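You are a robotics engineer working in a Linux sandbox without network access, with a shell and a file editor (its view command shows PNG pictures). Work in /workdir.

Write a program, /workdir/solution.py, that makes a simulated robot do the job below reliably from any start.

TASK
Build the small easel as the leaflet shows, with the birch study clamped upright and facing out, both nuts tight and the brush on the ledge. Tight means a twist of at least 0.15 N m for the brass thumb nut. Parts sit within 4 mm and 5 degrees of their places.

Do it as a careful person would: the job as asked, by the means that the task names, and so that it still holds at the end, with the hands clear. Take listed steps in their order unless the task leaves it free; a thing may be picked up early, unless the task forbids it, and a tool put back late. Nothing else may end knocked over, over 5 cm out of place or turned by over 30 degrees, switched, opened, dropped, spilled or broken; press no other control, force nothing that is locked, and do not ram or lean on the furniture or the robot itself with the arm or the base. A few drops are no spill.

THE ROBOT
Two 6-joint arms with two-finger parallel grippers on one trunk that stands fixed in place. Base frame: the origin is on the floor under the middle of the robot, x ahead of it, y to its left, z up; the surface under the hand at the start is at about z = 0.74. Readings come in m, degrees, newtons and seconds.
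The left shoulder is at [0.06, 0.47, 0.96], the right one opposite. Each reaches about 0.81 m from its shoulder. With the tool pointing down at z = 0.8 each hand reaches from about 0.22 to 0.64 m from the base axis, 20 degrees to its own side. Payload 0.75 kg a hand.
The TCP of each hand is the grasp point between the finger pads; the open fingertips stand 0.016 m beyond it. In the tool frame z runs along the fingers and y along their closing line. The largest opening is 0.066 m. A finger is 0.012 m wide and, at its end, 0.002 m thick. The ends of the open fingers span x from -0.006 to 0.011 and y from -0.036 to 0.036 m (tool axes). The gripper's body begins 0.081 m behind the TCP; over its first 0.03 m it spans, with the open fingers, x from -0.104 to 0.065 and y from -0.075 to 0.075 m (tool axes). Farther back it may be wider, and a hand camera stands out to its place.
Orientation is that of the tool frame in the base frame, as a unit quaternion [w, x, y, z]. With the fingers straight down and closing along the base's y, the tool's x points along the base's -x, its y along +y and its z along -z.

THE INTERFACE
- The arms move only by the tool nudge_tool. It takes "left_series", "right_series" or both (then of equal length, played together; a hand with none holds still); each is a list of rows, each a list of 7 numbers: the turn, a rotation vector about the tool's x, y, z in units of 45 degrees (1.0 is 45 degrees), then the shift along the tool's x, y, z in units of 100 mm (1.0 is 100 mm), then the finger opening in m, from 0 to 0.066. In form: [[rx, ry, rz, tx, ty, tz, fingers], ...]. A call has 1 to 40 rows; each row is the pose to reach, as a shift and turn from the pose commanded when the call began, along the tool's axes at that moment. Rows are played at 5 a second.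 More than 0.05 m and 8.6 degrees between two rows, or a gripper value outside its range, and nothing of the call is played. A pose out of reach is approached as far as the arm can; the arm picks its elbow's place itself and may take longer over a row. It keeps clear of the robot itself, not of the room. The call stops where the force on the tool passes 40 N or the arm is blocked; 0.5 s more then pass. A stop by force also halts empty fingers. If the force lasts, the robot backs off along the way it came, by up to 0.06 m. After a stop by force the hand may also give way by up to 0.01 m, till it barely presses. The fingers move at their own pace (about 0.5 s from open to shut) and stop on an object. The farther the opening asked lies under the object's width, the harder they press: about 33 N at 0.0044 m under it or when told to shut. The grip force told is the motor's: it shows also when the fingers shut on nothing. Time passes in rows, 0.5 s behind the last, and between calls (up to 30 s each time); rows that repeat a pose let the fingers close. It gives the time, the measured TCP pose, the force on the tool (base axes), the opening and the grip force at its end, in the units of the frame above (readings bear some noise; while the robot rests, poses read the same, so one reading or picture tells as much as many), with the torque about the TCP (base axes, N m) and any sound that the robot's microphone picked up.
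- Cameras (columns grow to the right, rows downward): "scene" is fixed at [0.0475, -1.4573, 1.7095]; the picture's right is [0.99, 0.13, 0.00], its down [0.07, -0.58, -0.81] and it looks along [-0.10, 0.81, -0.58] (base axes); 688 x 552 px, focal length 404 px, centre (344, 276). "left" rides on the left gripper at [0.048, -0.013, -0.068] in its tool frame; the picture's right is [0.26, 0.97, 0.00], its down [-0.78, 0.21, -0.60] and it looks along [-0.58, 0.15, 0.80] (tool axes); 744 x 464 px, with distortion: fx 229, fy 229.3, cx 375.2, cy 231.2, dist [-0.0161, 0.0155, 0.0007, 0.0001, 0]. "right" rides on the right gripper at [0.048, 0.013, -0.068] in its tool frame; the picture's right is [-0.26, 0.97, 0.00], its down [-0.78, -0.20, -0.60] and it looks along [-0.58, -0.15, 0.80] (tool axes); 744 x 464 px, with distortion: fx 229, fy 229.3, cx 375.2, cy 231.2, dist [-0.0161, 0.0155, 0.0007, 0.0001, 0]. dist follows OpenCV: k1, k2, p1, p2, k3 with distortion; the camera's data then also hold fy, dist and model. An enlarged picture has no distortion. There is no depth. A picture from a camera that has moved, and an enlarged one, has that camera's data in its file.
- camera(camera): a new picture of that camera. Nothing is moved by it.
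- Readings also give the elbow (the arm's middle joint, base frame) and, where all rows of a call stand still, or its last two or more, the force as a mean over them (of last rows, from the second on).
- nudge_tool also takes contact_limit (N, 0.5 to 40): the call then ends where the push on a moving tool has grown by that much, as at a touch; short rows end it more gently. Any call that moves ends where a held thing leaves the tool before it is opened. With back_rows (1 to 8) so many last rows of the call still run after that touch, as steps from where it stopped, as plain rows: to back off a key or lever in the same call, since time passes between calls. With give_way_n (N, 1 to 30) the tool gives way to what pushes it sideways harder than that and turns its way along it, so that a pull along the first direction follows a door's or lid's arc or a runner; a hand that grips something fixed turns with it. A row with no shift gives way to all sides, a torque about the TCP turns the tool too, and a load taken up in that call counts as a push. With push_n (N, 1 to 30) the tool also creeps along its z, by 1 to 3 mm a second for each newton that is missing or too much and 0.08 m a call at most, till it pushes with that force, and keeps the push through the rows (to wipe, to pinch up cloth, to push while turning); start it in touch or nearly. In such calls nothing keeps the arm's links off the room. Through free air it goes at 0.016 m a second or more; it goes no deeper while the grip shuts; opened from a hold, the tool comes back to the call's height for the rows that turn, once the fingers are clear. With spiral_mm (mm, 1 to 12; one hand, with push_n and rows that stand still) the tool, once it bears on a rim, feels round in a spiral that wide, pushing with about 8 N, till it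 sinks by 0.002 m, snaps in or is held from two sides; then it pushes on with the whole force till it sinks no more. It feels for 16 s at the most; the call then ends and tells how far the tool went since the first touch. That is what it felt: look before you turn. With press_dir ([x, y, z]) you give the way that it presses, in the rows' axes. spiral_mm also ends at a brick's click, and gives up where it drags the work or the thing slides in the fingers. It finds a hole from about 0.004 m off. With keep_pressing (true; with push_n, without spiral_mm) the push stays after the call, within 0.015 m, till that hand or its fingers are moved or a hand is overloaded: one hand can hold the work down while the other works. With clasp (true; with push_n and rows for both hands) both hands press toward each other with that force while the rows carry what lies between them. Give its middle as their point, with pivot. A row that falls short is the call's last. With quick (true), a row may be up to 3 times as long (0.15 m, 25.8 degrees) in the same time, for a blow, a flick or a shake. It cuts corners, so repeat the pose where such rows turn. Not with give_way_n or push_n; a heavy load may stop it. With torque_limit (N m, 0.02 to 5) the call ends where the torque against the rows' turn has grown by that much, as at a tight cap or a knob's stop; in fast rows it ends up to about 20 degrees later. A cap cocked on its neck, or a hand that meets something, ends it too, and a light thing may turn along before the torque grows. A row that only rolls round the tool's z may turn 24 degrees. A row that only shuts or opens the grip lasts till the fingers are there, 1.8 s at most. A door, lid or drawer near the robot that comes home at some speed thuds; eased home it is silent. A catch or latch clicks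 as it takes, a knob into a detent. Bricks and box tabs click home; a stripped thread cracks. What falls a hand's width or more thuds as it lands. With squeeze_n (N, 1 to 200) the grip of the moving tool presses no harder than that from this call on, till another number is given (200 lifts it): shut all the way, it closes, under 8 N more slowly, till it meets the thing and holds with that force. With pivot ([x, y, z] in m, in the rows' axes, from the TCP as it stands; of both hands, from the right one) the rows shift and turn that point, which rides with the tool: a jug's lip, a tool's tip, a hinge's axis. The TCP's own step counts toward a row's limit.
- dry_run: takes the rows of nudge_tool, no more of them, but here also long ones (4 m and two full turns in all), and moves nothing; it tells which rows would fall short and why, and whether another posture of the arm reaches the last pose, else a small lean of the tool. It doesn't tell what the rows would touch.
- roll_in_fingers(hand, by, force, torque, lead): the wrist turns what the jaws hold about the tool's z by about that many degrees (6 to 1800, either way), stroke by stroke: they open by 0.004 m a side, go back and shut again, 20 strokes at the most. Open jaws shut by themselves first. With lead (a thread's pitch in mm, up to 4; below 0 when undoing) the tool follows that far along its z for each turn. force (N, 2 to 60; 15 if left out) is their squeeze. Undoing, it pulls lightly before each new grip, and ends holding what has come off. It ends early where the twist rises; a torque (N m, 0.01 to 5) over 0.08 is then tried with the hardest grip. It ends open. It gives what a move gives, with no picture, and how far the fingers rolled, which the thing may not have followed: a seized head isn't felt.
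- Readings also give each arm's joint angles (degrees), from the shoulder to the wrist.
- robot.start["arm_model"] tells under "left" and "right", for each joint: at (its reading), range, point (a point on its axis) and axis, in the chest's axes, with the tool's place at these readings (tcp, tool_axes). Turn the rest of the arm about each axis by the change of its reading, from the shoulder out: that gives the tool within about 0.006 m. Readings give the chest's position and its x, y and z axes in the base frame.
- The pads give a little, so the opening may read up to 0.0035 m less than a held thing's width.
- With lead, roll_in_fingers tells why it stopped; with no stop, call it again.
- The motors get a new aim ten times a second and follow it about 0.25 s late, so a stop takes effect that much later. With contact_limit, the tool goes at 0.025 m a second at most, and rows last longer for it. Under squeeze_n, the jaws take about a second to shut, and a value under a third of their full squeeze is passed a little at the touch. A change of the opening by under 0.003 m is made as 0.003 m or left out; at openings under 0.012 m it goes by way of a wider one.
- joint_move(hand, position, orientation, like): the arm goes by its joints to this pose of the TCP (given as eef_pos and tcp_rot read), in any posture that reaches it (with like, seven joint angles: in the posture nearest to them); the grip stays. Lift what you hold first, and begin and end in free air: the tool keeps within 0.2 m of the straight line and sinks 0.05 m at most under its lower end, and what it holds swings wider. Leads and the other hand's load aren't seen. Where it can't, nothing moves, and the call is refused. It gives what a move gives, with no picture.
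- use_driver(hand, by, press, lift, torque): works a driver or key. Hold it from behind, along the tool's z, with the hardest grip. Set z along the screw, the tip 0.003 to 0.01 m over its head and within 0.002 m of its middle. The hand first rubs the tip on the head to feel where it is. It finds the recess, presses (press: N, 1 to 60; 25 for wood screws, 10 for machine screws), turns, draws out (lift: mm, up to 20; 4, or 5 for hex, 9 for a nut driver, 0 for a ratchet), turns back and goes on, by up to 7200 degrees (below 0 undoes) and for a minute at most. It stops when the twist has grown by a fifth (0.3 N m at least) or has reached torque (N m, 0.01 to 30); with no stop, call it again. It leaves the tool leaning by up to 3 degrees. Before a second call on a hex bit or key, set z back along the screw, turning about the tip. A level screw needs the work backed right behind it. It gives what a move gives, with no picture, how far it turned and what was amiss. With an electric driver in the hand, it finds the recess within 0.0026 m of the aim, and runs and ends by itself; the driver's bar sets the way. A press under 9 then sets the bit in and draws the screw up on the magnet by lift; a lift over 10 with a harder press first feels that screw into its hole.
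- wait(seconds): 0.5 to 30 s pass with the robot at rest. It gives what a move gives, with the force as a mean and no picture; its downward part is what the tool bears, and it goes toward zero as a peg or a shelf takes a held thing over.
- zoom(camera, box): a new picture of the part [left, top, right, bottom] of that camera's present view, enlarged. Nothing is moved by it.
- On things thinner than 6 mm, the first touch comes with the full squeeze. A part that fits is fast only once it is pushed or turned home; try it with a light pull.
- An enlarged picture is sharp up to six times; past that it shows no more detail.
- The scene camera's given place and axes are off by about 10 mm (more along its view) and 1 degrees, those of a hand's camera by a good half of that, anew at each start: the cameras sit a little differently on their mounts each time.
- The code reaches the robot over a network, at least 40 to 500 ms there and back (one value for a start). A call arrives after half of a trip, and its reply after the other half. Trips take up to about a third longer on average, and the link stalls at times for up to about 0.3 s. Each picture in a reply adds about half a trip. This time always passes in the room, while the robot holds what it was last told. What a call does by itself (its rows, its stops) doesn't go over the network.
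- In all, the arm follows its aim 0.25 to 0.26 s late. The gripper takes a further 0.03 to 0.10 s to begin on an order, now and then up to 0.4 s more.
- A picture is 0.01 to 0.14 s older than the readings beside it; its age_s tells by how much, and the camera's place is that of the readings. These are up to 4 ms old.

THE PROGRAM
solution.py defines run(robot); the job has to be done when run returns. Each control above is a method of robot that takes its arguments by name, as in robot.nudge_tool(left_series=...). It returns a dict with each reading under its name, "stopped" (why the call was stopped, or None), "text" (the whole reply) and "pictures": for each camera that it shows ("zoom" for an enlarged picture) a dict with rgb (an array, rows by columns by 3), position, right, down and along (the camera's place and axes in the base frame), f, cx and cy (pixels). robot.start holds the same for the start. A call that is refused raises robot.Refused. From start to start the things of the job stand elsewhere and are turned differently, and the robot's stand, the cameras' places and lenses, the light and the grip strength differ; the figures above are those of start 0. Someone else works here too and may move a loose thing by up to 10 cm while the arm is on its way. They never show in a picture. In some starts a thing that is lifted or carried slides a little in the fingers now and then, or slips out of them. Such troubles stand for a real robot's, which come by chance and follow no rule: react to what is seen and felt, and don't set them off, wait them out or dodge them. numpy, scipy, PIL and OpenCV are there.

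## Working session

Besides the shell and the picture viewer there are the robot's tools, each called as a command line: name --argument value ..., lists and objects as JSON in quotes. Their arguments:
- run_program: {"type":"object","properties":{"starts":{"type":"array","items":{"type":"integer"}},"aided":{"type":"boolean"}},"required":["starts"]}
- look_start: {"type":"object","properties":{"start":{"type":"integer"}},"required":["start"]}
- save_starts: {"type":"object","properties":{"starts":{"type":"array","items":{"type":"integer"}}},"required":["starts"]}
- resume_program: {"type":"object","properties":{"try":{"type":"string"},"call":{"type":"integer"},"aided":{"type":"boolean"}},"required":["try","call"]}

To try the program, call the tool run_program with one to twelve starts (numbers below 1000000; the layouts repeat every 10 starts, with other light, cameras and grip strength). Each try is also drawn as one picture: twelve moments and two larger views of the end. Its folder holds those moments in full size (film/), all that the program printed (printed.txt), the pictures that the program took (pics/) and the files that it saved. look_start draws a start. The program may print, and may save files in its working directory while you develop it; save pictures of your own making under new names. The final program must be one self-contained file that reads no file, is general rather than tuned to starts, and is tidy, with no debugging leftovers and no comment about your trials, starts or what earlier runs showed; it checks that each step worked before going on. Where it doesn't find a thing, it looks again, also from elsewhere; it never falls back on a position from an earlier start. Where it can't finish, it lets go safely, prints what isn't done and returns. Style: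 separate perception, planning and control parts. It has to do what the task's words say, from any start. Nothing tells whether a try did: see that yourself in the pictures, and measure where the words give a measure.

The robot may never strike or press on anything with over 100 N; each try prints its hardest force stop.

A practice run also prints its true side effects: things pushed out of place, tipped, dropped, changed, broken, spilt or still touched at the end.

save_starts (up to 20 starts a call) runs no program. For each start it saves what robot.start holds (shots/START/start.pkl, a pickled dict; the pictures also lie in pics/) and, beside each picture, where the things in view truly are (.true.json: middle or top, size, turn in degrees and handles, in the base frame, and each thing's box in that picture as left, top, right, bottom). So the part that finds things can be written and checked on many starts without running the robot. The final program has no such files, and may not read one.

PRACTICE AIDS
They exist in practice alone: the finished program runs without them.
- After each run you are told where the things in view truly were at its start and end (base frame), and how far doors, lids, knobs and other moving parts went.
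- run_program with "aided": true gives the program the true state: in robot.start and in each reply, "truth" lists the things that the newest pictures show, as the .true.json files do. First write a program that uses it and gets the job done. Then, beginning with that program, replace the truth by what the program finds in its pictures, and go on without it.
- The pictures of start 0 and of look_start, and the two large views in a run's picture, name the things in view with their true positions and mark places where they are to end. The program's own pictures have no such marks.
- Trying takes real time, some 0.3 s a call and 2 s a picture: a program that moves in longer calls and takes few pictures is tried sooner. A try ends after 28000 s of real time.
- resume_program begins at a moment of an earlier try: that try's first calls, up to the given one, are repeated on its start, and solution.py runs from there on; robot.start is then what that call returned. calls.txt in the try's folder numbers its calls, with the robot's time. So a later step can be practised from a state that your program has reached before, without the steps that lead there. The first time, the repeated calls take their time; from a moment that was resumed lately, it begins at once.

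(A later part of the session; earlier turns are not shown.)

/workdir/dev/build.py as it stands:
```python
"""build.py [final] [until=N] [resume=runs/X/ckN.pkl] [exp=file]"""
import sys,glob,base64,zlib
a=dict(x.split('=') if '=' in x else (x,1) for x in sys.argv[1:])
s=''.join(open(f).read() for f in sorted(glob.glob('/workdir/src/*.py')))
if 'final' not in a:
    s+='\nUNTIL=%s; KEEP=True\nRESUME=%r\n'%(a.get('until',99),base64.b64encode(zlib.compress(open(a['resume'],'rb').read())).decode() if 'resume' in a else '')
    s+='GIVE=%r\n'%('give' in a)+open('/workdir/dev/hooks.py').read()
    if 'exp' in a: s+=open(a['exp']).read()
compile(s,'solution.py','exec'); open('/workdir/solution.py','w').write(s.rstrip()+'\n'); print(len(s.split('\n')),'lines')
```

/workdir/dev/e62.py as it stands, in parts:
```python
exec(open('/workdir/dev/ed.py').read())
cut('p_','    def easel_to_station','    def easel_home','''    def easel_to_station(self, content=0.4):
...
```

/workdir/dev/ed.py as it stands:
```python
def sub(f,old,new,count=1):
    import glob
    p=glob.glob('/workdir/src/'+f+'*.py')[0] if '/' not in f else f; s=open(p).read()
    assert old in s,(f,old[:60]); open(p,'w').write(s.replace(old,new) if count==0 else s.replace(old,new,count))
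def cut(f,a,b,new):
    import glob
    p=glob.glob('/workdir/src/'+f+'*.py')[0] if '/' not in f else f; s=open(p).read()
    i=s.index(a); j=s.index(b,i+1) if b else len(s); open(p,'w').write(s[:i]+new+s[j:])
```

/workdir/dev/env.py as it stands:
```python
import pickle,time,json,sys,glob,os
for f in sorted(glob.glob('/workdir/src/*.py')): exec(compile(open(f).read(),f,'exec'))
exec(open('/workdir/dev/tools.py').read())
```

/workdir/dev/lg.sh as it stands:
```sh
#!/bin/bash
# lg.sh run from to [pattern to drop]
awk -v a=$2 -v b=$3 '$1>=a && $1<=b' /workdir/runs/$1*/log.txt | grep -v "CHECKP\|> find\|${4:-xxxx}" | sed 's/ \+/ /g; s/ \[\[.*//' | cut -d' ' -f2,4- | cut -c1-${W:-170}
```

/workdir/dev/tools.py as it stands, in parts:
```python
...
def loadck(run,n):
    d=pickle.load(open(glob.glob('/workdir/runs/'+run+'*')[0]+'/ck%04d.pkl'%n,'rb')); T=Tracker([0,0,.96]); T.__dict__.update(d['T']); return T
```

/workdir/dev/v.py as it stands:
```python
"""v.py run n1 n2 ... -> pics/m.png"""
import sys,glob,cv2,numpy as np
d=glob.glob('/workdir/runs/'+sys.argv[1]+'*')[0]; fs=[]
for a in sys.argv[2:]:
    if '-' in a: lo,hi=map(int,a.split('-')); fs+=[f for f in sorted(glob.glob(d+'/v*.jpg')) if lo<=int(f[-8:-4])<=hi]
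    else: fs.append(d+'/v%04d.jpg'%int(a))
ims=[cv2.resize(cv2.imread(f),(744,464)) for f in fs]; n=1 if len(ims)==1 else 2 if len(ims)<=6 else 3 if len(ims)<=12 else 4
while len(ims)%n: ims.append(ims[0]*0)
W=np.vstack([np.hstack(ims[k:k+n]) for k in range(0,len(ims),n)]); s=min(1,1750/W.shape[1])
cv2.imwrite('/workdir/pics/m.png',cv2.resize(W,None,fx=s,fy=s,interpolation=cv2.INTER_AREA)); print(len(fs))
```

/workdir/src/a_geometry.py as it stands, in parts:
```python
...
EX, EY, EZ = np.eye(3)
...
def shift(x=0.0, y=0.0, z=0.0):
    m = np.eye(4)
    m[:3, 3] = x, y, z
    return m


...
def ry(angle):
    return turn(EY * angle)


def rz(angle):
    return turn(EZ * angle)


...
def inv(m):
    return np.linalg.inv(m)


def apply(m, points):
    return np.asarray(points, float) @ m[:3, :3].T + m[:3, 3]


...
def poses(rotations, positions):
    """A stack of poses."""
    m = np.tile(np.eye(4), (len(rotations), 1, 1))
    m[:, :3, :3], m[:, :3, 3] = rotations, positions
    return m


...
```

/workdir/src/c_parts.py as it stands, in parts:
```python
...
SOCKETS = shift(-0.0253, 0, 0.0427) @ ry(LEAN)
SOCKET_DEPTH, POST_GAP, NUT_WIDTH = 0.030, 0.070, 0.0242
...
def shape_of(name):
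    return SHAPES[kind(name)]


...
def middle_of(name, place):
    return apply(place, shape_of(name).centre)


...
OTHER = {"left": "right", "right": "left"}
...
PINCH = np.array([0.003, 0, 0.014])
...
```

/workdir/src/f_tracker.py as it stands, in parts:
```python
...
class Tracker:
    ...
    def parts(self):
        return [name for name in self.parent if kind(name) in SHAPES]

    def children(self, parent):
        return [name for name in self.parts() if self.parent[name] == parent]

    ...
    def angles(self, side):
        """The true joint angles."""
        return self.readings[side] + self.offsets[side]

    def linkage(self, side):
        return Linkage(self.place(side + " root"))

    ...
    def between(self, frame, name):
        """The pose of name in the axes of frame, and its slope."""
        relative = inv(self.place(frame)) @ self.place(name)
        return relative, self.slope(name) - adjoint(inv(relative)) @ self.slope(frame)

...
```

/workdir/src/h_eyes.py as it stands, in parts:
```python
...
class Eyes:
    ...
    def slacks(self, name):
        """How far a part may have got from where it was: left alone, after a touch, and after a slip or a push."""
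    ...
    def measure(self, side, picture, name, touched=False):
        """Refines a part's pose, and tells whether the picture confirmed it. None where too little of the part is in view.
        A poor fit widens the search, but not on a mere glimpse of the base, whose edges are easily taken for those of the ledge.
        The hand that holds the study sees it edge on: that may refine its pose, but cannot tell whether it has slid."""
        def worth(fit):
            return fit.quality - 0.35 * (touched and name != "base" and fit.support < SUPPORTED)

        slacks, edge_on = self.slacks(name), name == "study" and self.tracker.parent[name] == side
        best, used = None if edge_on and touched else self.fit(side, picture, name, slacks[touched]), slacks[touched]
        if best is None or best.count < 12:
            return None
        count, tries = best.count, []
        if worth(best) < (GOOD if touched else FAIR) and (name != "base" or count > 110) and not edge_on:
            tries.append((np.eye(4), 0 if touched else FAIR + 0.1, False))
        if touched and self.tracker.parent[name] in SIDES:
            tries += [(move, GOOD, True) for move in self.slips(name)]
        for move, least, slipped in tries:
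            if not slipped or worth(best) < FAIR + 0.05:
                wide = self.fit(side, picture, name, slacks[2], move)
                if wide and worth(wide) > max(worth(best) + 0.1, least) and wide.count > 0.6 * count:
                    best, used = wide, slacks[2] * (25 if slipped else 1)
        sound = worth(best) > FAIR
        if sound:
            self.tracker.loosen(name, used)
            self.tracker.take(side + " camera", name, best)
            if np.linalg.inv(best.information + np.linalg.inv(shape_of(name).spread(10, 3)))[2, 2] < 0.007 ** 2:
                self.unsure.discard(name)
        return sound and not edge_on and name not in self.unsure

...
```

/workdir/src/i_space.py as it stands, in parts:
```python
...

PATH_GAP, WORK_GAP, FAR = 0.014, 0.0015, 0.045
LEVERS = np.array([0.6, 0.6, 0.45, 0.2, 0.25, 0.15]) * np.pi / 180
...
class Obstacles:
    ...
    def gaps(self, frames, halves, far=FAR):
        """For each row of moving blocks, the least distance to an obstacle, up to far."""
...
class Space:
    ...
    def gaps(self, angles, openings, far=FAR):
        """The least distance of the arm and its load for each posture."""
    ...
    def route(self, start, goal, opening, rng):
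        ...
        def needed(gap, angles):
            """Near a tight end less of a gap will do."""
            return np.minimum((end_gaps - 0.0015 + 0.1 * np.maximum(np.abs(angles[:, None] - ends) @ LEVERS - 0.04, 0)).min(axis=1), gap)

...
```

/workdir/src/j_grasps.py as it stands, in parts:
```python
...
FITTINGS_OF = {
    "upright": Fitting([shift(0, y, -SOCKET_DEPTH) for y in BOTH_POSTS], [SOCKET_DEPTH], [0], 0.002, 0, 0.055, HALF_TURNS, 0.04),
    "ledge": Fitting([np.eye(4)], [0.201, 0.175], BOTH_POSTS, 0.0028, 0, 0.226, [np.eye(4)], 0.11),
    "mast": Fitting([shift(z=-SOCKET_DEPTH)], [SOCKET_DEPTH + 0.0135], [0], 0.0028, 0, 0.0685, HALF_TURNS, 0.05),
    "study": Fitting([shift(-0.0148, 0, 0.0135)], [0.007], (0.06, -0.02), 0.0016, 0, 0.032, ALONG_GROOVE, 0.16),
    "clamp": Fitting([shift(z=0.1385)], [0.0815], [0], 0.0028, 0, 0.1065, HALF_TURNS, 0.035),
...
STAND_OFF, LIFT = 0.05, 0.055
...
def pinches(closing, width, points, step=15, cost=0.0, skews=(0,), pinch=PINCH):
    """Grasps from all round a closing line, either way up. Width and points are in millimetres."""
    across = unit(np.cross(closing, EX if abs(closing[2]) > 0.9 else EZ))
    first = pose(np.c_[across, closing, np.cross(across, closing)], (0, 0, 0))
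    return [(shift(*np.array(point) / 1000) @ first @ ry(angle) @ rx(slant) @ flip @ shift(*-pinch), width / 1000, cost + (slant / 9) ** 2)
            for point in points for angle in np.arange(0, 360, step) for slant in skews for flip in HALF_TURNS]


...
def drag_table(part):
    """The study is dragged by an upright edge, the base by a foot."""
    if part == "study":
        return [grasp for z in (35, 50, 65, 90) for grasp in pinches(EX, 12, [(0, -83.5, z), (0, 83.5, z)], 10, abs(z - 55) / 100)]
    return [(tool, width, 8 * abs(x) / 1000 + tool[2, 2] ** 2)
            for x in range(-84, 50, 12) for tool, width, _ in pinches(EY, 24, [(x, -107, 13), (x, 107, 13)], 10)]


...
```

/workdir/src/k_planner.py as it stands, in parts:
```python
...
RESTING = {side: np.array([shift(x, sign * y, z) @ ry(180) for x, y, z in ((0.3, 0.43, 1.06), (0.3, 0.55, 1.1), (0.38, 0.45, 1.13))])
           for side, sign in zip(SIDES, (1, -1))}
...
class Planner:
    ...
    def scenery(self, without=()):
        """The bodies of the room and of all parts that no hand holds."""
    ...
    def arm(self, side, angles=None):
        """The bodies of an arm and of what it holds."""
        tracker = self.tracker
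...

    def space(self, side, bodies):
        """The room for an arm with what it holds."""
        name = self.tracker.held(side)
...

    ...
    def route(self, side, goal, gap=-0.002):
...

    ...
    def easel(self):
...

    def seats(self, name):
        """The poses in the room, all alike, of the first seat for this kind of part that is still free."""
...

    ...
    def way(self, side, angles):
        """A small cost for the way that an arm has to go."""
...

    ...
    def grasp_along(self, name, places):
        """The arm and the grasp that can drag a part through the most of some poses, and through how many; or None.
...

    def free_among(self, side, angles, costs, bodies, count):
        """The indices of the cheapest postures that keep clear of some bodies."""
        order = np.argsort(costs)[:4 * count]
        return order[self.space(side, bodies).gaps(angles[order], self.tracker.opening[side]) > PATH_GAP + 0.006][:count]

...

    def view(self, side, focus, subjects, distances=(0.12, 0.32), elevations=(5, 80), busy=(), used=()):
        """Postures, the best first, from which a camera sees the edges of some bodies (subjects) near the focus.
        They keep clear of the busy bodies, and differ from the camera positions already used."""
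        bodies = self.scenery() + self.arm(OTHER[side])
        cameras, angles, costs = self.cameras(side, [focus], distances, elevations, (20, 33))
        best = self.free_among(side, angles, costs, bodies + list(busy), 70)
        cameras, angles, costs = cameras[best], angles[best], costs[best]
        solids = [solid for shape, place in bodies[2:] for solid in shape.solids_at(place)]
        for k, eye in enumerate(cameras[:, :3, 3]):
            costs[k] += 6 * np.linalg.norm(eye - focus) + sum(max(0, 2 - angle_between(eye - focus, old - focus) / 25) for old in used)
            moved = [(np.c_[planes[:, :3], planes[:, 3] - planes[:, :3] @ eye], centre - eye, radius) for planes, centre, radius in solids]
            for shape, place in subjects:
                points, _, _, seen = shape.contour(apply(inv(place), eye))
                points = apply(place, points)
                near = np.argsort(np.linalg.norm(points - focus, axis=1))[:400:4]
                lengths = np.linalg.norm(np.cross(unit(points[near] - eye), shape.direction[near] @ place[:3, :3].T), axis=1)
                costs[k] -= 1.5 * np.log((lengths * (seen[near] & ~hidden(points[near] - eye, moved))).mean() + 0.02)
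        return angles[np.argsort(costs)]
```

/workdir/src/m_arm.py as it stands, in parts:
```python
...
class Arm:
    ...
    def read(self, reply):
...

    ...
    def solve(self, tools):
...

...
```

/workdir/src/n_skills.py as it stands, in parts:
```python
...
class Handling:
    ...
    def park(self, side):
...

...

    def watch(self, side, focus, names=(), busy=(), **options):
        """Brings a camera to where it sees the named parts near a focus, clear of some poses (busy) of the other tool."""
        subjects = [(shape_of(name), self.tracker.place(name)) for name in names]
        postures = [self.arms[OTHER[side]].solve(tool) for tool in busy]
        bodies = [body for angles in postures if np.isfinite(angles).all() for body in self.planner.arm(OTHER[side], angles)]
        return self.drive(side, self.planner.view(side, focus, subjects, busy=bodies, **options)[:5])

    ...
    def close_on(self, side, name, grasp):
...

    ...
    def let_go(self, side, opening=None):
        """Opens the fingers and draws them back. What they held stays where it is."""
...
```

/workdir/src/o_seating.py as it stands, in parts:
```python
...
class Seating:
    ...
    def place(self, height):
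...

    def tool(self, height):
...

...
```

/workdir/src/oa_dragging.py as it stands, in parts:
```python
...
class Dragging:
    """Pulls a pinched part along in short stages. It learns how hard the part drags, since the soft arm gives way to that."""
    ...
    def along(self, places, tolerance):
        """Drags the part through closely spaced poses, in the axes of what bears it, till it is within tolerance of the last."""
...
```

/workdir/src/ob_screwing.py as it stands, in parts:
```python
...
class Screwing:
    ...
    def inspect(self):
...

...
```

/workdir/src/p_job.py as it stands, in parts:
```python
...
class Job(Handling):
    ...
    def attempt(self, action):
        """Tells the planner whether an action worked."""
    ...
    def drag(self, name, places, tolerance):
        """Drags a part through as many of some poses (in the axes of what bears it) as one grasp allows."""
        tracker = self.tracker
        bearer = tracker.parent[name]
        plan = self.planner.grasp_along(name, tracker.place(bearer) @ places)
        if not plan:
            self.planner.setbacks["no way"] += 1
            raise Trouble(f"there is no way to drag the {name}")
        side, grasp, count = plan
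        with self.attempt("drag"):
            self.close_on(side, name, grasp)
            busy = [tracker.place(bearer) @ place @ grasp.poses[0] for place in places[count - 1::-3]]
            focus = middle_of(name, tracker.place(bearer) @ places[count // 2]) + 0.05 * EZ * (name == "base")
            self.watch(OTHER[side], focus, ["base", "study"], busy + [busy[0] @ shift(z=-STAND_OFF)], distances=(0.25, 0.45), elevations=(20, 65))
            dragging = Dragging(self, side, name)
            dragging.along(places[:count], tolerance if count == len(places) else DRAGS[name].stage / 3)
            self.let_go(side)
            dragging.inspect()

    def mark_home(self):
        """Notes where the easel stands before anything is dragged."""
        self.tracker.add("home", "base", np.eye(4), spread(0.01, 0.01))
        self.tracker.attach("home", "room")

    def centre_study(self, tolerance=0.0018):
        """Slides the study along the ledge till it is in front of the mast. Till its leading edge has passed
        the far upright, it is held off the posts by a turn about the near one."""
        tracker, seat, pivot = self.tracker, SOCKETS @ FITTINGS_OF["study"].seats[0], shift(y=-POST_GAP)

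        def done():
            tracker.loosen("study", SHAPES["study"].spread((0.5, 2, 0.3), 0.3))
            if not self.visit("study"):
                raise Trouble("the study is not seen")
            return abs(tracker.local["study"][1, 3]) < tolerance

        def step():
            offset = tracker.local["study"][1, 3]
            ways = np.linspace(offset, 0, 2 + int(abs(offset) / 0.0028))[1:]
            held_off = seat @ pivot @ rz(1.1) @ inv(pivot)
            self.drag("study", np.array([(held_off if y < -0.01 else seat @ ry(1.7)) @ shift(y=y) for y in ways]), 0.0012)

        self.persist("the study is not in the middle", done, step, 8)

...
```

```bash
cd /workdir && python - <<'EOF'
exec(open('dev/ed.py').read())
sub('h_','''        The hand that holds the study sees it edge on: that may refine its pose, but cannot tell whether it has slid."""''',
'''        The hand that holds the study or the brush sees it end on: that may refine its pose, but cannot tell whether it has slid."""''')
sub('h_','''slacks, edge_on = self.slacks(name), name == "study" and self.tracker.parent[name] == side''','''slacks, end_on = self.slacks(name), name in ("study", "brush") and self.tracker.parent[name] == side''')
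sub('h_','edge_on','end_on',0)
sub('j_','''        return [grasp for z in (35, 50, 65, 90) for grasp in pinches(EX, 12, [(0, -83.5, z), (0, 83.5, z)], 10, abs(z - 55) / 100)]''',
'''        return [grasp for z in (35, 50, 65, 90) for y, cost in ((83.5, 0), (86, 2.5))
                for grasp in pinches(EX, 12, [(0, -y, z), (0, y, z)], 10, cost + abs(z - 55) / 100)]''')
sub('j_','"""The study is dragged by an upright edge, the base by a foot."""','"""The study is dragged by an upright edge, by its very rim if a post leaves no more room; the base by a foot."""')
sub('n_','''    def watch(self, side, focus, names=(), busy=(), **options):
        """Brings a camera to where it sees the named parts near a focus, clear of some poses (busy) of the other tool."""''',
'''    def watch(self, side, focus, names=(), busy=(), coming=(), **options):
        """Brings a camera to where it sees the named parts near a focus, clear of some poses (busy) of the other tool
        and of the bodies that are coming."""''')
sub('n_','busy=bodies, **options','busy=[*bodies, *coming], **options')
sub('k_','''    def free_among(self, side, angles, costs, bodies, count):''','''    def free_among(self, side, angles, costs, bodies, count, gap=VIEW_GAP):''')
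sub('k_','self.tracker.opening[side]) > PATH_GAP + 0.006][:count]','self.tracker.opening[side]) > gap][:count]')
sub('k_','elevations=(5, 80), busy=(), used=()):','elevations=(5, 80), busy=(), used=(), gap=VIEW_GAP):')
sub('k_','They keep clear of the busy bodies, and differ','They keep a gap to all things and to the busy bodies, and differ')
sub('k_','bodies + list(busy), 70)','bodies + list(busy), 70, gap)')
sub('i_','PATH_GAP, WORK_GAP, FAR = 0.014, 0.0015, 0.045','WORK_GAP, PATH_GAP, VIEW_GAP, FAR = 0.0015, 0.014, 0.02, 0.045')
sub('i_','''            """Near a tight end less of a gap will do."""
            return np.minimum((end_gaps - 0.0015 + 0.1 * np.maximum(np.abs(angles[:, None] - ends) @ LEVERS - 0.04, 0)).min(axis=1), gap)''',
'''            """Near a tight end less of a gap will do, but an overlap has to be left at once."""
            ways = np.abs(angles[:, None] - ends) @ LEVERS
            left = np.minimum(np.maximum(-end_gaps - 0.002, 0), 0.25 * ways)
            return np.minimum((end_gaps - 0.0015 + left + 0.1 * np.maximum(ways - 0.04, 0)).min(axis=1), gap)''')
cut('p_','''        with self.attempt("drag"):''','''    def mark_home''','''        with self.attempt("drag"):
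            self.close_on(side, name, grasp)
            self.watch_drag(side, name, grasp, tracker.place(bearer) @ places[:count])
            dragging = Dragging(self, side, name)
            dragging.along(places[:count], tolerance)
            self.let_go(side)
            dragging.inspect()

    def watch_drag(self, side, name, grasp, places):
        """Brings the other hand's camera to where it sees a part being dragged through some poses, well out of its way."""
        tracker, ahead = self.tracker, places[::-2]
        tools, focus = ahead @ grasp.poses[0], middle_of(name, places[len(places) // 2]) + 0.05 * EZ * (name == "base")
        coming = [(shape_of(part), place @ tracker.between(name, part)[0]) for place in ahead for part in (name, *tracker.children(name))]
        if not any(self.watch(OTHER[side], focus, ["base", "study"], [*tools, tools[0] @ shift(z=-STAND_OFF)], coming,
                              distances=(0.25, 0.45), elevations=(20, 65), gap=gap) for gap in (2 * VIEW_GAP, VIEW_GAP)):
            self.park(OTHER[side])

''')
sub('p_','''        the far upright, it is held off the posts by a turn about the near one."""
        tracker, seat, pivot = self.tracker, SOCKETS @ FITTINGS_OF["study"].seats[0], shift(y=-POST_GAP)
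''','''        the far upright, it is held off the posts by a turn about the near one. With each try, it is content with being further off."""
        tracker, seat, pivot = self.tracker, SOCKETS @ FITTINGS_OF["study"].seats[0], shift(y=-POST_GAP)
        bounds = itertools.count(tolerance, 0.0002)
''')
sub('p_','''            return abs(tracker.local["study"][1, 3]) < tolerance''','''            return abs(tracker.local["study"][1, 3]) < min(next(bounds), 0.0034)''')
EOF
python dev/lint.py; grep -n "watch\|drag" dev/hooks.py | head
cat > dev/t72.py <<'EOF'
exec(open('/workdir/dev/env.py').read())
T=loadck('043_start145',861); P=Planner(T)
sp=P.space('left',P.scenery()+P.arm('right')); print('start gap',sp.gaps(T.angles('left')[None],T.opening['left']))
goal=T.linkage('left').solve(RESTING['left'])[0]
t=time.time(); r=P.route('left',goal); print(time.time()-t, None if not r else (1000*r[1][:14]).round(1))
T=loadck('043_start146',319); P=Planner(T); seat=SOCKETS@FITTINGS_OF['study'].seats[0]
pl=T.place('base')@np.array([seat@ry(1.7)@shift(y=y) for y in (-0.0025,0)])
s,g,c=P.grasp_along('study',pl); print(s,apply(g.poses[0],PINCH),c,g.costs)
T=loadck('043_start146',280); P=Planner(T);pivot=shift(y=-POST_GAP)
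off=T.local['study'][1,3]; ways=np.linspace(off,0,2+int(abs(off)/.0028))[1:]; ho=seat@pivot@rz(1.1)@inv(pivot)
pl=T.place('base')@np.array([(ho if y<-.01 else seat@ry(1.7))@shift(y=y) for y in ways])
s,g,c=P.grasp_along('study',pl); print(s,apply(g.poses[0],PINCH),c,len(pl),g.costs)
EOF
python dev/t72.py
```

```text
lines 2940 longest 145
64:trace(Dragging,'inspect',lambda d,r,*a,**k:log('  * drag',d.name,d.tracker.local[d.name][:3,3]*1e3,'yaw %.1f wrist %.1f'%(heading(d.tracker.local[d.name]),d.wrist()[2]),'friction %.1f'%d.friction,'study',(d.tracker.local['study'][:3,3]*1e3),turn_of(inv(SOCKETS)@d.tracker.local['study'])),False)
65:for n in ('park','find','visit','reach_for','let_go','hand_over','lay','watch'): trace(Handling,n)
73:trace(Planner,'grasp_along',lambda p,r,name,places:log('PLAN drag',name,len(places),short(r) if r else None,places[-1][:3,3]*1e3),False)
89:_drag=Job.drag
90:def drag(job,*a,**k): save(job); return _drag(job,*a,**k)
91:Job.drag=drag
start gap [-0.]
0.008796453475952148 [-4.7 -3.3 -1.1  2.3  5.7  9.1 12.8 16.5 20.1 23.8 27.5 30.9 34.4 38.1]
right [ 0.   -0.09  0.07] 2 [4.19]
right [ 0.   -0.08  0.05] 23 25 [1.55]
```

```bash
cd /workdir && cat > dev/t72.py <<'EOF'
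exec(open('/workdir/dev/env.py').read())
T=loadck('043_start145',861); P=Planner(T)
goals=T.linkage('left').solve(RESTING['left']); print(goals.round(0), T.angles('left').round(0))
for goal in goals[:1]:
  r=P.route('left',goal)
  for a,g in list(zip(*r))[:14]:
    tool=T.linkage('left').tool(a); e=inv(P.easel())@tool
    gs={n:round(1000*P.space('left',[(shape_of(n),T.place(n))]).gaps(a[None],T.opening['left'])[0],1) for n in T.parts() if n!='board'}
    print(round(g*1000,1),(1000*e[:3,3]).round(),e[:3,2].round(2),e[:3,1].round(2),{k:float(v) for k,v in gs.items() if v<20})
EOF
python dev/t72.py; grep -n " 86[12] " runs/043_start145/log.txt | cut -c1-200; grep -n "^86[0-3]\b" runs/043_start145/calls.txt | cut -c1-300;  python dev/v.py 043_start145 855 856 861 864
```

```text
[[-10. -23. 112.   0.  90. -10.]
 [ 19. -20. 103.  -0.  97.  19.]
 [ -4.  -7.  84.   0. 102.  -4.]] [-46.  50.  34. -22.  65. -46.]
-4.7 [ -8. 108. 188.] [ 0.39 -0.56 -0.73] [-0.1   0.76 -0.64] {'upright 1': 10.7, 'nut 1': 2.7, 'rail': -4.7}
-3.3 [ -8. 112. 189.] [ 0.39 -0.56 -0.73] [-0.1   0.77 -0.64] {'upright 1': 13.7, 'nut 1': 5.8, 'rail': -3.3}
-1.1 [ -7. 116. 191.] [ 0.39 -0.56 -0.74] [-0.1   0.77 -0.63] {'upright 1': 16.7, 'nut 1': 8.9, 'rail': -1.1}
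2.3 [ -7. 119. 192.] [ 0.39 -0.55 -0.74] [-0.1   0.77 -0.63] {'upright 1': 19.8, 'nut 1': 11.8, 'rail': 2.3}
5.7 [ -7. 123. 194.] [ 0.39 -0.55 -0.74] [-0.1   0.78 -0.62] {'nut 1': 15.2, 'rail': 5.7}
9.1 [ -7. 127. 196.] [ 0.39 -0.54 -0.74] [-0.1   0.78 -0.62] {'nut 1': 18.7, 'rail': 9.1}
12.8 [ -7. 130. 197.] [ 0.39 -0.54 -0.75] [-0.1   0.78 -0.62] {'rail': 12.8}
16.5 [ -7. 134. 199.] [ 0.39 -0.53 -0.75] [-0.1   0.78 -0.61] {'rail': 16.5}
20.1 [ -7. 138. 200.] [ 0.4  -0.53 -0.75] [-0.1   0.79 -0.61] {}
23.8 [ -8. 141. 202.] [ 0.4  -0.53 -0.75] [-0.1   0.79 -0.6 ] {}
27.5 [ -8. 145. 203.] [ 0.4  -0.52 -0.75] [-0.1   0.79 -0.6 ] {}
30.9 [ -8. 149. 205.] [ 0.4  -0.52 -0.76] [-0.1  0.8 -0.6] {}
34.4 [ -8. 152. 206.] [ 0.4  -0.51 -0.76] [-0.1   0.8  -0.59] {}
38.1 [ -8. 156. 207.] [ 0.4  -0.51 -0.76] [-0.1   0.8  -0.59] {}
1302: 861  1478     see 861 left base 0.91/217
1303: 861  1478 > find [base]
1304: 861  1478 CHECKPOINT 861
1305: 861  1478 PLAN drag base 6 [right,pinch[-72. 107.  13.] z[ 0.6  0.  -0.8] y[0. 1. 0.],6] [ 455.2 -123.6  751.1]
1306: 861  1478 > reach_for right base pinch[-72. 107.  13.] z[ 0.6  0.  -0.8] y[0. 1. 0.]
1307: 861  1478 > park left
1308: 862  1484    ! nudge_tool heard: thud, thud
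1309: 862  1484     move left 527mm   err [0.1 1.  0.4] 0.2deg F [ 2.7 -0.6  1.6] w 36.9
860:860 1478.2 s nudge_tool
861:861 1478.2 s zoom
862:862 1484.1 s nudge_tool
863:863 1486.2 s nudge_tool[ WARN:0@0.028] global loadsave.cpp:275 findDecoder imread_('/workdir/runs/043_start145/v0864.jpg'): can't open/read file: check file path/integrity
Traceback (most recent call last):
  File "/workdir/dev/v.py", line 7, in <module>
    ims=[cv2.resize(cv2.imread(f),(744,464)) for f in fs]; n=1 if len(ims)==1 else 2 if len(ims)<=6 else 3 if len(ims)<=12 else 4
         ~~~~~~~~~~^^^^^^^^^^^^^^^^^^^^^^^^^
cv2.error: OpenCV(4.12.0) /io/opencv/modules/imgproc/src/resize.cpp:4208: error: (-215:Assertion failed) !ssize.empty() in function 'resize'
```

```bash
cd /workdir && ls runs/043_start145/v08[56]*.jpg | tr '\n' ' '; ls runs/043_start145/film; python dev/v.py 043_start145 855 861 865 867 2>&1 | tail -1; cat runs/043_start145/printed.txt | tail; sed -n 1,194p src/m_arm.py | grep -n "def follow" -A42
```

```text
runs/043_start145/v0850.jpg runs/043_start145/v0852.jpg runs/043_start145/v0853.jpg runs/043_start145/v0855.jpg runs/043_start145/v0856.jpg runs/043_start145/v0861.jpg runs/043_start145/v0865.jpg runs/043_start145/v0867.jpg 00_0s.png
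01_54s.png
02_118s.png
03_232s.png
04_366s.png
05_561s.png
06_817s.png
07_1006s.png
08_1243s.png
09_1622s.png
10_2000s.png
11_2393s.png
4
Trying again: cannot find: base
Trying again: cannot find: base
Not done: cannot find: base
Not done: cannot find: base
Trying again: the fingers did not close on the base
Trying again: cannot find: base
Trying again: cannot find: base
Trying again: cannot find: base
Not in place or not tight: brush
calls 1336 clock 2392.7 real 4027 cpu 219
141:    def follow(self, path, pace, free=True, force=np.zeros(3), **options):
142-        """Moves along postures, leading each joint by its lag. Unless free, the tool may touch something or push with a force."""
143-        start = mark = self.tracker.readings[self.side]
144-        aims = []
145-        for wanted in paced(path - self.tracker.offsets[self.side], pace):
146-            moving = np.abs(wanted - mark) > 0.02
147-            self.direction, mark = np.where(moving, np.sign(wanted - mark), self.direction), np.where(moving, wanted, mark)
148-            aims.append(wanted + self.lag.expected(self.weight(wanted), self.direction) + self.give(wanted, force))
149-        done = self.play(self.nominal.tool(np.array(aims)), **options)
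150-        if done and free:
151-            self.lag.learn(self.weight(wanted), self.direction, aims[-1] - self.tracker.readings[self.side], wanted - start)
152-        return done
153-
154-    def line(self, target, pace=SLOW, free=True, **options):
155-        """Moves the tool straight to a pose."""
156-        far, turned = apart(self.tool(), target)
157-        shares = np.linspace(0, 1, 2 + int(max(far / 0.008, turned / 3)))
158-        path = self.solve(np.array([blend(self.tool(), target, share) for share in shares]))
159-        path[0] = self.tracker.angles(self.side)
160-        if not np.isfinite(path).all():
161-            raise Trouble(f"the {self.side} arm cannot reach that far")
162-        return self.follow(path, pace, free, **options)
163-
164-    def settle(self, target, tolerance, points=(PINCH,), loose=np.zeros(3)):
165-        """Moves to a pose in free air, and corrects till some points of the tool are within tolerance of theirs.
166-        Along the loose direction they may be four times as far off. Gives how far off they are. It does not keep pressing on an obstacle."""
167-        for attempt in range(5):
168-            misses = apply(target, points) - apply(self.tool(), points)
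169-            miss = np.linalg.norm(misses - 0.75 * np.outer(misses @ loose, loose), axis=1).max()
170-            if attempt > 1 and miss > BLOCKED:
171-                self.relax()
172-            if miss < tolerance or attempt == 4 or attempt > 1 and miss > BLOCKED:
173-                return miss
174-            if not self.line(target):
175-                raise Trouble(f"the {self.side} arm was stopped")
176-
177-    def relax(self):
178-        """Lets the command follow the arm, so that it presses on nothing."""
179-        angles, self.direction = self.tracker.readings[self.side], np.zeros(6)
180-        self.play([self.nominal.tool(angles + self.lag.expected(self.weight(angles), self.direction))])
181-
182-    def holds(self):
183-        """Waits for the fingers, and tells whether they are shut on something."""
```

View /workdir/pics/m.png

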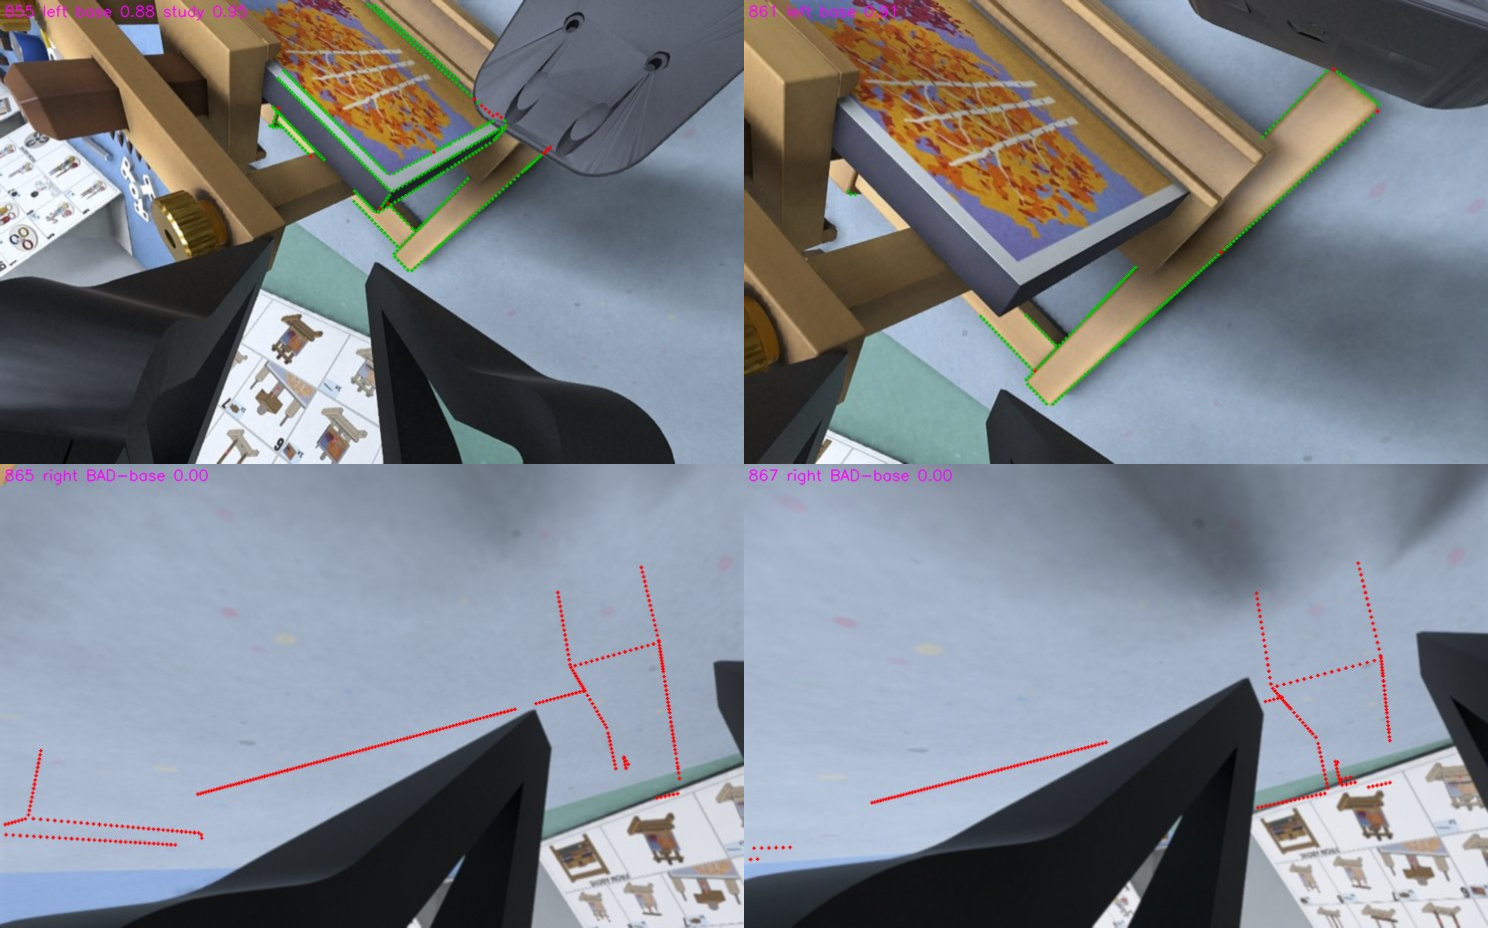

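```bash
cd /workdir && cp -r src backup/src_17 && sed -n 75,130p dev/hooks.py | cut -c1-220; python dev/build.py until=9 resume=runs/043_start146/ck0278.pkl
```

```text
def report(job):
    T=job.tracker
    for n in T.children('base'):
        k=FITTINGS_OF[kind(n)]; e=min((inv(SOCKETS@s@a)@T.local[n] for s in k.seats for a in k.alike),key=lambda m:apart(m,np.eye(4))[0]+1e-4*apart(m,np.eye(4))[1])
        log('  = ',n,e[:3,3]*1e3,turn_of(e))
def save(job):
    d={'n':R.n,'T':job.tracker.__dict__,'tint':job.eyes.tint,'lens':{s:(l.f,l.centre,l.size) for s,l in job.eyes.lens.items()},
       'arms':{s:dict(command=a.command,direction=a.direction,fingers=a.fingers,lag=a.lag.__dict__,reply={k:v for k,v in a.reply.items() if k not in('pictures','arm_model')}) for s,a in job.arms.items()},
       'job':{k:v for k,v in job.__dict__.items() if k not in('robot','tracker','arms','eyes','planner','seat')},'step':STEP[0]}
    pickle.dump(d,open('ck%04d.pkl'%R.n,'wb')); log('CHECKPOINT',R.n)
STEP=[0]
_advance=Job.advance
def advance(job,*a,**k): save(job); return _advance(job,*a,**k)
Job.advance=advance
_drag=Job.drag
def drag(job,*a,**k): save(job); return _drag(job,*a,**k)
Job.drag=drag
_init=Trouble.__init__
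def tinit(s,*a): log('TROUBLE',*a); _init(s,*a)
Trouble.__init__=tinit
def run(robot):
    global R,LOGF
    LOGF=open('log.txt','w'); t0=time.time()
    if RESUME:
        d=pickle.loads(zlib.decompress(base64.b64decode(RESUME))); R=Counting(robot,d['n'])
        R.start=dict(d['arms']['left']['reply'],pictures={s:dict(f=l[0],cx=l[1][0]+.5,cy=l[1][1]+.5,rgb=np.zeros((l[2][1],l[2][0],3))) for s,l in d['lens'].items()}); R.start['chest position']=[0,0,.96]
        job=Job(R); job.tracker.__dict__.update(d['T']); job.eyes.tint=d['tint']; job.__dict__.update(d['job'])
        for s,a in d['arms'].items(): job.arms[s].lag.__dict__.update(a.pop('lag')); job.arms[s].__dict__.update(a)
        first=d['step']
    else: R=Counting(robot,0); job=Job(R); first=0
    try:
        if 'experiment' in globals(): experiment(job)
        else:
            for k,step in enumerate(job.steps()):
                if k>=UNTIL: break
                if k>=first: STEP[0]=k; log('STEP',k); save(job); step(); report(job)
            STEP[0]=k+(k<UNTIL)
    except Trouble as t:
        print('Not done:',t); save(job)
        if GIVE: job.give_up()
    except Exception: log(traceback.format_exc()); print(traceback.format_exc()[-900:])
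    flush_pic(); save(job)
    T=job.tracker
    for n in T.parts(): log('END',n,T.parent[n],middle_of(n,T.place(n))*1e3,'%.1f'%heading(T.place(n)@(ry(-90) if kind(n) in('mast','upright') else np.eye(4))))
    print('calls',R.n,'clock',R.clock,'real %.0f'%(time.time()-t0),'cpu %.0f'%time.process_time())
3064 lines
```

resume_program --try "043_start146" --call 278

```text
start 146: the program ran to its end; ended at 424 s after 0 calls; force stops 0; side effects: none; picture: runs/044_start146/film.png
truly, at the start (base frame, m): easel upright middle [0.525, 0.151, 0.759], turned -92.0 degrees; easel upright middle [0.535, 0.209, 0.759], turned -88.0 degrees; easel mast middle [0.515, 0.257, 0.759], turned -89.0 degrees; easel ledge middle [0.523, -0.238, 0.761], turned 158.0 degrees; birch study middle [0.675, -0.275, 0.813], turned -90.0 degrees; easel clamp block middle [0.443, -0.383, 0.759], turned -15.0 degrees; easel head rail middle [0.569, 0.347, 0.758], turned 177.0 degrees; sable brush middle [0.395, -0.02, 0.765], turned -105.0 degrees; brass thumb nut middle [0.697, 0.331, 0.759], turned -173.0 degrees; brass thumb nut middle [0.416, 0.34, 0.759], turned 169.0 degrees; easel base middle [0.557, -0.02, 0.774], turned -90.0 degrees; easel work board middle [0.54, -0.02, 0.759], turned -90.0 degrees; folded painting t-shirt middle [0.52, 0.515, 0.771], turned -89.0 degrees
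truly, at the end (base frame, m): easel upright middle [0.548, -0.091, 0.878], turned 90.0 degrees; easel upright middle [0.549, 0.049, 0.878], turned -90.0 degrees; easel mast middle [0.551, -0.021, 0.887], turned -90.0 degrees; easel ledge middle [0.519, -0.02, 0.807], turned -90.0 degrees; birch study middle [0.532, -0.089, 0.872], turned -90.0 degrees; easel clamp block middle [0.439, -0.384, 0.759], turned -14.0 degrees; easel head rail middle [0.569, 0.346, 0.758], turned 177.0 degrees; sable brush middle [0.393, -0.02, 0.765], turned -93.0 degrees; brass thumb nut middle [0.697, 0.329, 0.759], turned -173.0 degrees; brass thumb nut middle [0.416, 0.34, 0.759], turned 169.0 degrees; easel base middle [0.556, -0.021, 0.774], turned -90.0 degrees; easel work board middle [0.538, -0.021, 0.759], turned -90.0 degrees; blue ringed brush middle [0.72, -0.462, 0.761], turned -90.0 degrees; red ringed brush middle [0.72, -0.493, 0.761], turned -90.0 degrees; yellow ringed brush middle [0.72, -0.524, 0.761], turned -90.0 degrees; easel leaflet middle [0.908, 0.059, 0.873], turned -90.0 degrees
calls 278 clock 0 real 0 cpu 1
```

```bash
cd /workdir && python dev/build.py until=10 resume=runs/043_start146/ck0278.pkl
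```

```text
3064 lines
```

resume_program --try "043_start146" --call 278

```text
start 146: the program ran to its end; ended at 510 s after 62 calls; force stops 0; side effects: none; picture: runs/045_start146/film.png
truly, at the start (base frame, m): easel upright middle [0.525, 0.151, 0.759], turned -92.0 degrees; easel upright middle [0.535, 0.209, 0.759], turned -88.0 degrees; easel mast middle [0.515, 0.257, 0.759], turned -89.0 degrees; easel ledge middle [0.523, -0.238, 0.761], turned 158.0 degrees; birch study middle [0.675, -0.275, 0.813], turned -90.0 degrees; easel clamp block middle [0.443, -0.383, 0.759], turned -15.0 degrees; easel head rail middle [0.569, 0.347, 0.758], turned 177.0 degrees; sable brush middle [0.395, -0.02, 0.765], turned -105.0 degrees; brass thumb nut middle [0.697, 0.331, 0.759], turned -173.0 degrees; brass thumb nut middle [0.416, 0.34, 0.759], turned 169.0 degrees; easel base middle [0.557, -0.02, 0.774], turned -90.0 degrees; easel work board middle [0.54, -0.02, 0.759], turned -90.0 degrees; folded painting t-shirt middle [0.52, 0.515, 0.771], turned -89.0 degrees
truly, at the end (base frame, m): easel upright middle [0.548, -0.091, 0.878], turned 90.0 degrees; easel upright middle [0.549, 0.049, 0.878], turned -90.0 degrees; easel mast middle [0.551, -0.02, 0.887], turned -90.0 degrees; easel ledge middle [0.519, -0.02, 0.807], turned -90.0 degrees; birch study middle [0.532, -0.02, 0.872], turned -90.0 degrees; easel clamp block middle [0.439, -0.384, 0.759], turned -14.0 degrees; easel head rail middle [0.569, 0.346, 0.758], turned 177.0 degrees; sable brush middle [0.393, -0.02, 0.765], turned -93.0 degrees; brass thumb nut middle [0.697, 0.329, 0.759], turned -173.0 degrees; brass thumb nut middle [0.416, 0.34, 0.759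], turned 169.0 degrees; easel base middle [0.556, -0.021, 0.774], turned -90.0 degrees; easel work board middle [0.538, -0.021, 0.759], turned -90.0 degrees; easel leaflet middle [0.908, 0.059, 0.873], turned -90.0 degrees
calls 340 clock 509.8 real 117 cpu 7
```

```bash
cd /workdir; W=150 dev/lg.sh 045_start146 278 400 "move\|= [^s]\|see\|grip\|visit\|END" | head -50
```

```text
278 STEP 9
278 > watch right [ 0.5 -0.1 0.9] [study]
280 PLAN drag study 25 [right,pinch[ 0. -83.5 50. ] z[ 0. 1. -0.2] y[-1. -0. -0.],23] [523. -23.3 809.7]
280 > reach_for right study pinch[ 0. -83.5 50. ] z[ 0. 1. -0.2] y[-1. -0. -0.]
287 > watch left [ 0.5 -0.1 0.9] [base,study]
291 * drag study [-36.2 -59.4 59.6] yaw 0.6 wrist 0.6 friction 1.7 study [-36.2 -59.4 59.6] [-0.1 0.1 0.6]
294 * drag study [-36.1 -52.1 59.8] yaw 0.6 wrist 0.8 friction 1.9 study [-36.1 -52.1 59.8] [-0.2 -0.1 0.6]
297 * drag study [-36.4 -44. 59.8] yaw 0.6 wrist 0.9 friction 2.1 study [-36.4 -44. 59.8] [-0.2 -0.4 0.5]
300 * drag study [-36.1 -35.6 59.6] yaw 0.8 wrist 1.2 friction 2.2 study [-36.1 -35.6 59.6] [-0. -0.1 0.7]
303 * drag study [-36.5 -27.3 59.6] yaw 0.7 wrist 1.1 friction 2.3 study [-36.5 -27.3 59.6] [ 0. -0.1 0.7]
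306 * drag study [-36.8 -19.2 59.7] yaw 0.7 wrist 1.3 friction 2.4 study [-36.8 -19.2 59.7] [ 0.1 -0. 0.6]
309 * drag study [-37.1 -12. 59.7] yaw 0.5 wrist 1.3 friction 2.8 study [-37.1 -12. 59.7] [-0. -0. 0.5]
312 * drag study [-37.5 -5.2 60. ] yaw 0.2 wrist 1.0 friction 2.8 study [-37.5 -5.2 60. ] [0. 1.4 0.2]
312 > let_go right
317 * drag study [-37.1 -4.9 59.9] yaw -0.1 wrist 0.7 friction 2.8 study [-37.1 -4.9 59.9] [-0. 2.3 -0.1]
317 > watch right [ 0.5 -0. 0.9] [study]
319 PLAN drag study 2 [right,pinch[ 0. -86. 65.] z[ 0. 1. -0.] y[-1. -0. -0.],2] [522.4 -23. 809.7]
319 > reach_for right study pinch[ 0. -86. 65.] z[ 0. 1. -0.] y[-1. -0. -0.]
326 > watch left [ 0.5 -0. 0.9] [base,study]
330 * drag study [-36.6 -1.5 59.9] yaw 0.1 wrist -0.0 friction 2.0 study [-36.6 -1.5 59.9] [0. 2. 0.1]
333 * drag study [-37.3 -0.2 60.2] yaw 0.0 wrist -0.1 friction 2.0 study [-37.3 -0.2 60.2] [-0.2 2. 0. ]
333 > let_go right
338 * drag study [-36.9 0.1 60. ] yaw 0.1 wrist -0.3 friction 2.0 study [-36.9 0.1 60. ] [0. 2. 0.1]
338 > watch right [ 0.5 -0. 0.9] [study]
```

```bash
cd /workdir && for r in runs/043_start14[0-478] runs/043_start149 runs/043_start151; do echo "== $r"; grep -h "TROUBLE\| ! \|STEP" $r/log.txt | sed 's/ \+/ /g' | awk '/STEP/{s=$NF; next} {print "  s" s, $0}' | cut -c1-150; done
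```

```text
== runs/043_start140
  s6  195 282 TROUBLE the mast is not where it was
  s11  374 538 ! nudge_tool stopped in row 9 (left hand): the held thing left the tool; the commanded pose is now the measured one
  s11  376 540 TROUBLE the left arm was stopped on its way
  s13  577 879 ! nudge_tool stopped in row 14 (right hand): the torque grew by the amount asked; the commanded pose is now the measured one
  s13  633 1024 ! nudge_tool stopped in row 5 (right hand): the torque grew by the amount asked; the commanded pose is now the measured one
  s14  770 1392 ! nudge_tool stopped in row 16 (right hand): the torque grew by the amount asked; the commanded pose is now the measured one
== runs/043_start141
  s4  132 221 ! nudge_tool heard: thud | stopped in row 7 (left hand): the held thing left the tool; the commanded pose is now the measured one
  s4  134 224 TROUBLE the left arm was stopped on its way
  s10  379 655 ! nudge_tool stopped in row 7 (right hand): the held thing left the tool; the commanded pose is now the measured one
  s10  381 657 TROUBLE the clamp did not come up
  s13  648 1224 ! nudge_tool stopped in row 5 (right hand): the torque grew by the amount asked; the commanded pose is now the measured one
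  s14  822 1647 ! nudge_tool stopped in row 11 (right hand): the torque grew by the amount asked; the commanded pose is now the measured one
== runs/043_start142
  s4  114 192 ! nudge_tool stopped in row 6 (left hand): the held thing left the tool; the commanded pose is now the measured one
  s4  116 194 TROUBLE the upright 2 did not come up
  s13  656 1188 ! nudge_tool stopped in row 3 (right hand): the torque grew by the amount asked; the commanded pose is now the measured one
  s14  794 1545 ! nudge_tool stopped in row 14 (right hand): the torque grew by the amount asked; the commanded pose is now the measured one
== runs/043_start143
  s6  217 352 TROUBLE the mast is not where it was
  s13  508 787 ! nudge_tool stopped in row 5 (left hand): the held thing left the tool; the commanded pose is now the measured one
  s13  510 789 TROUBLE the nut 1 did not come up
  s13  673 1212 ! nudge_tool stopped in row 17 (right hand): the torque grew by the amount asked; the commanded pose is now the measured one
  s14  731 1324 ! nudge_tool heard: thud | stopped in row 8 (right hand): the held thing left the tool; the commanded pose is now the measured one
  s14  733 1326 TROUBLE the right arm was stopped on its way
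== runs/043_start144
  s2  34 42 TROUBLE the left arm cannot reach that far
  s3  63 90 ! nudge_tool stopped in row 8 (left hand): the held thing left the tool; the commanded pose is now the measured one
  s3  65 92 TROUBLE the left arm was stopped on its way
  s11  411 600 TROUBLE the right arm has no free way
  s13  666 1107 ! nudge_tool stopped in row 10 (right hand): the torque grew by the amount asked; the commanded pose is now the measured one
== runs/043_start147
  s2  55 96 TROUBLE the fingers did not close on the nut 2
  s5  176 312 TROUBLE the ledge is not where it was
  s13  651 1267 ! nudge_tool stopped in row 6 (right hand): the torque grew by the amount asked; the commanded pose is now the measured one
  s14  752 1468 TROUBLE the nut 2 does not go down
== runs/043_start148
  s3  102 146 TROUBLE the upright 1 does not go down
  s11  550 906 TROUBLE the rail does not go down
  s13  799 1480 ! nudge_tool stopped in row 8 (right hand): the torque grew by the amount asked; the commanded pose is now the measured one
  s14  952 1909 ! nudge_tool stopped in row 9 (right hand): the torque grew by the amount asked; the commanded pose is now the measured one
== runs/043_start149
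  s13  566 962 ! nudge_tool stopped in row 5 (right hand): the torque grew by the amount asked; the commanded pose is now the measured one
  s14  688 1288 ! nudge_tool stopped in row 15 (right hand): the torque grew by the amount asked; the commanded pose is now the measured one
== runs/043_start151
  s13  570 1013 ! nudge_tool stopped in row 10 (right hand): the torque grew by the amount asked; the commanded pose is now the measured one
  s14  789 1578 ! nudge_tool stopped in row 12 (right hand): the torque grew by the amount asked; the commanded pose is now the measured one
```

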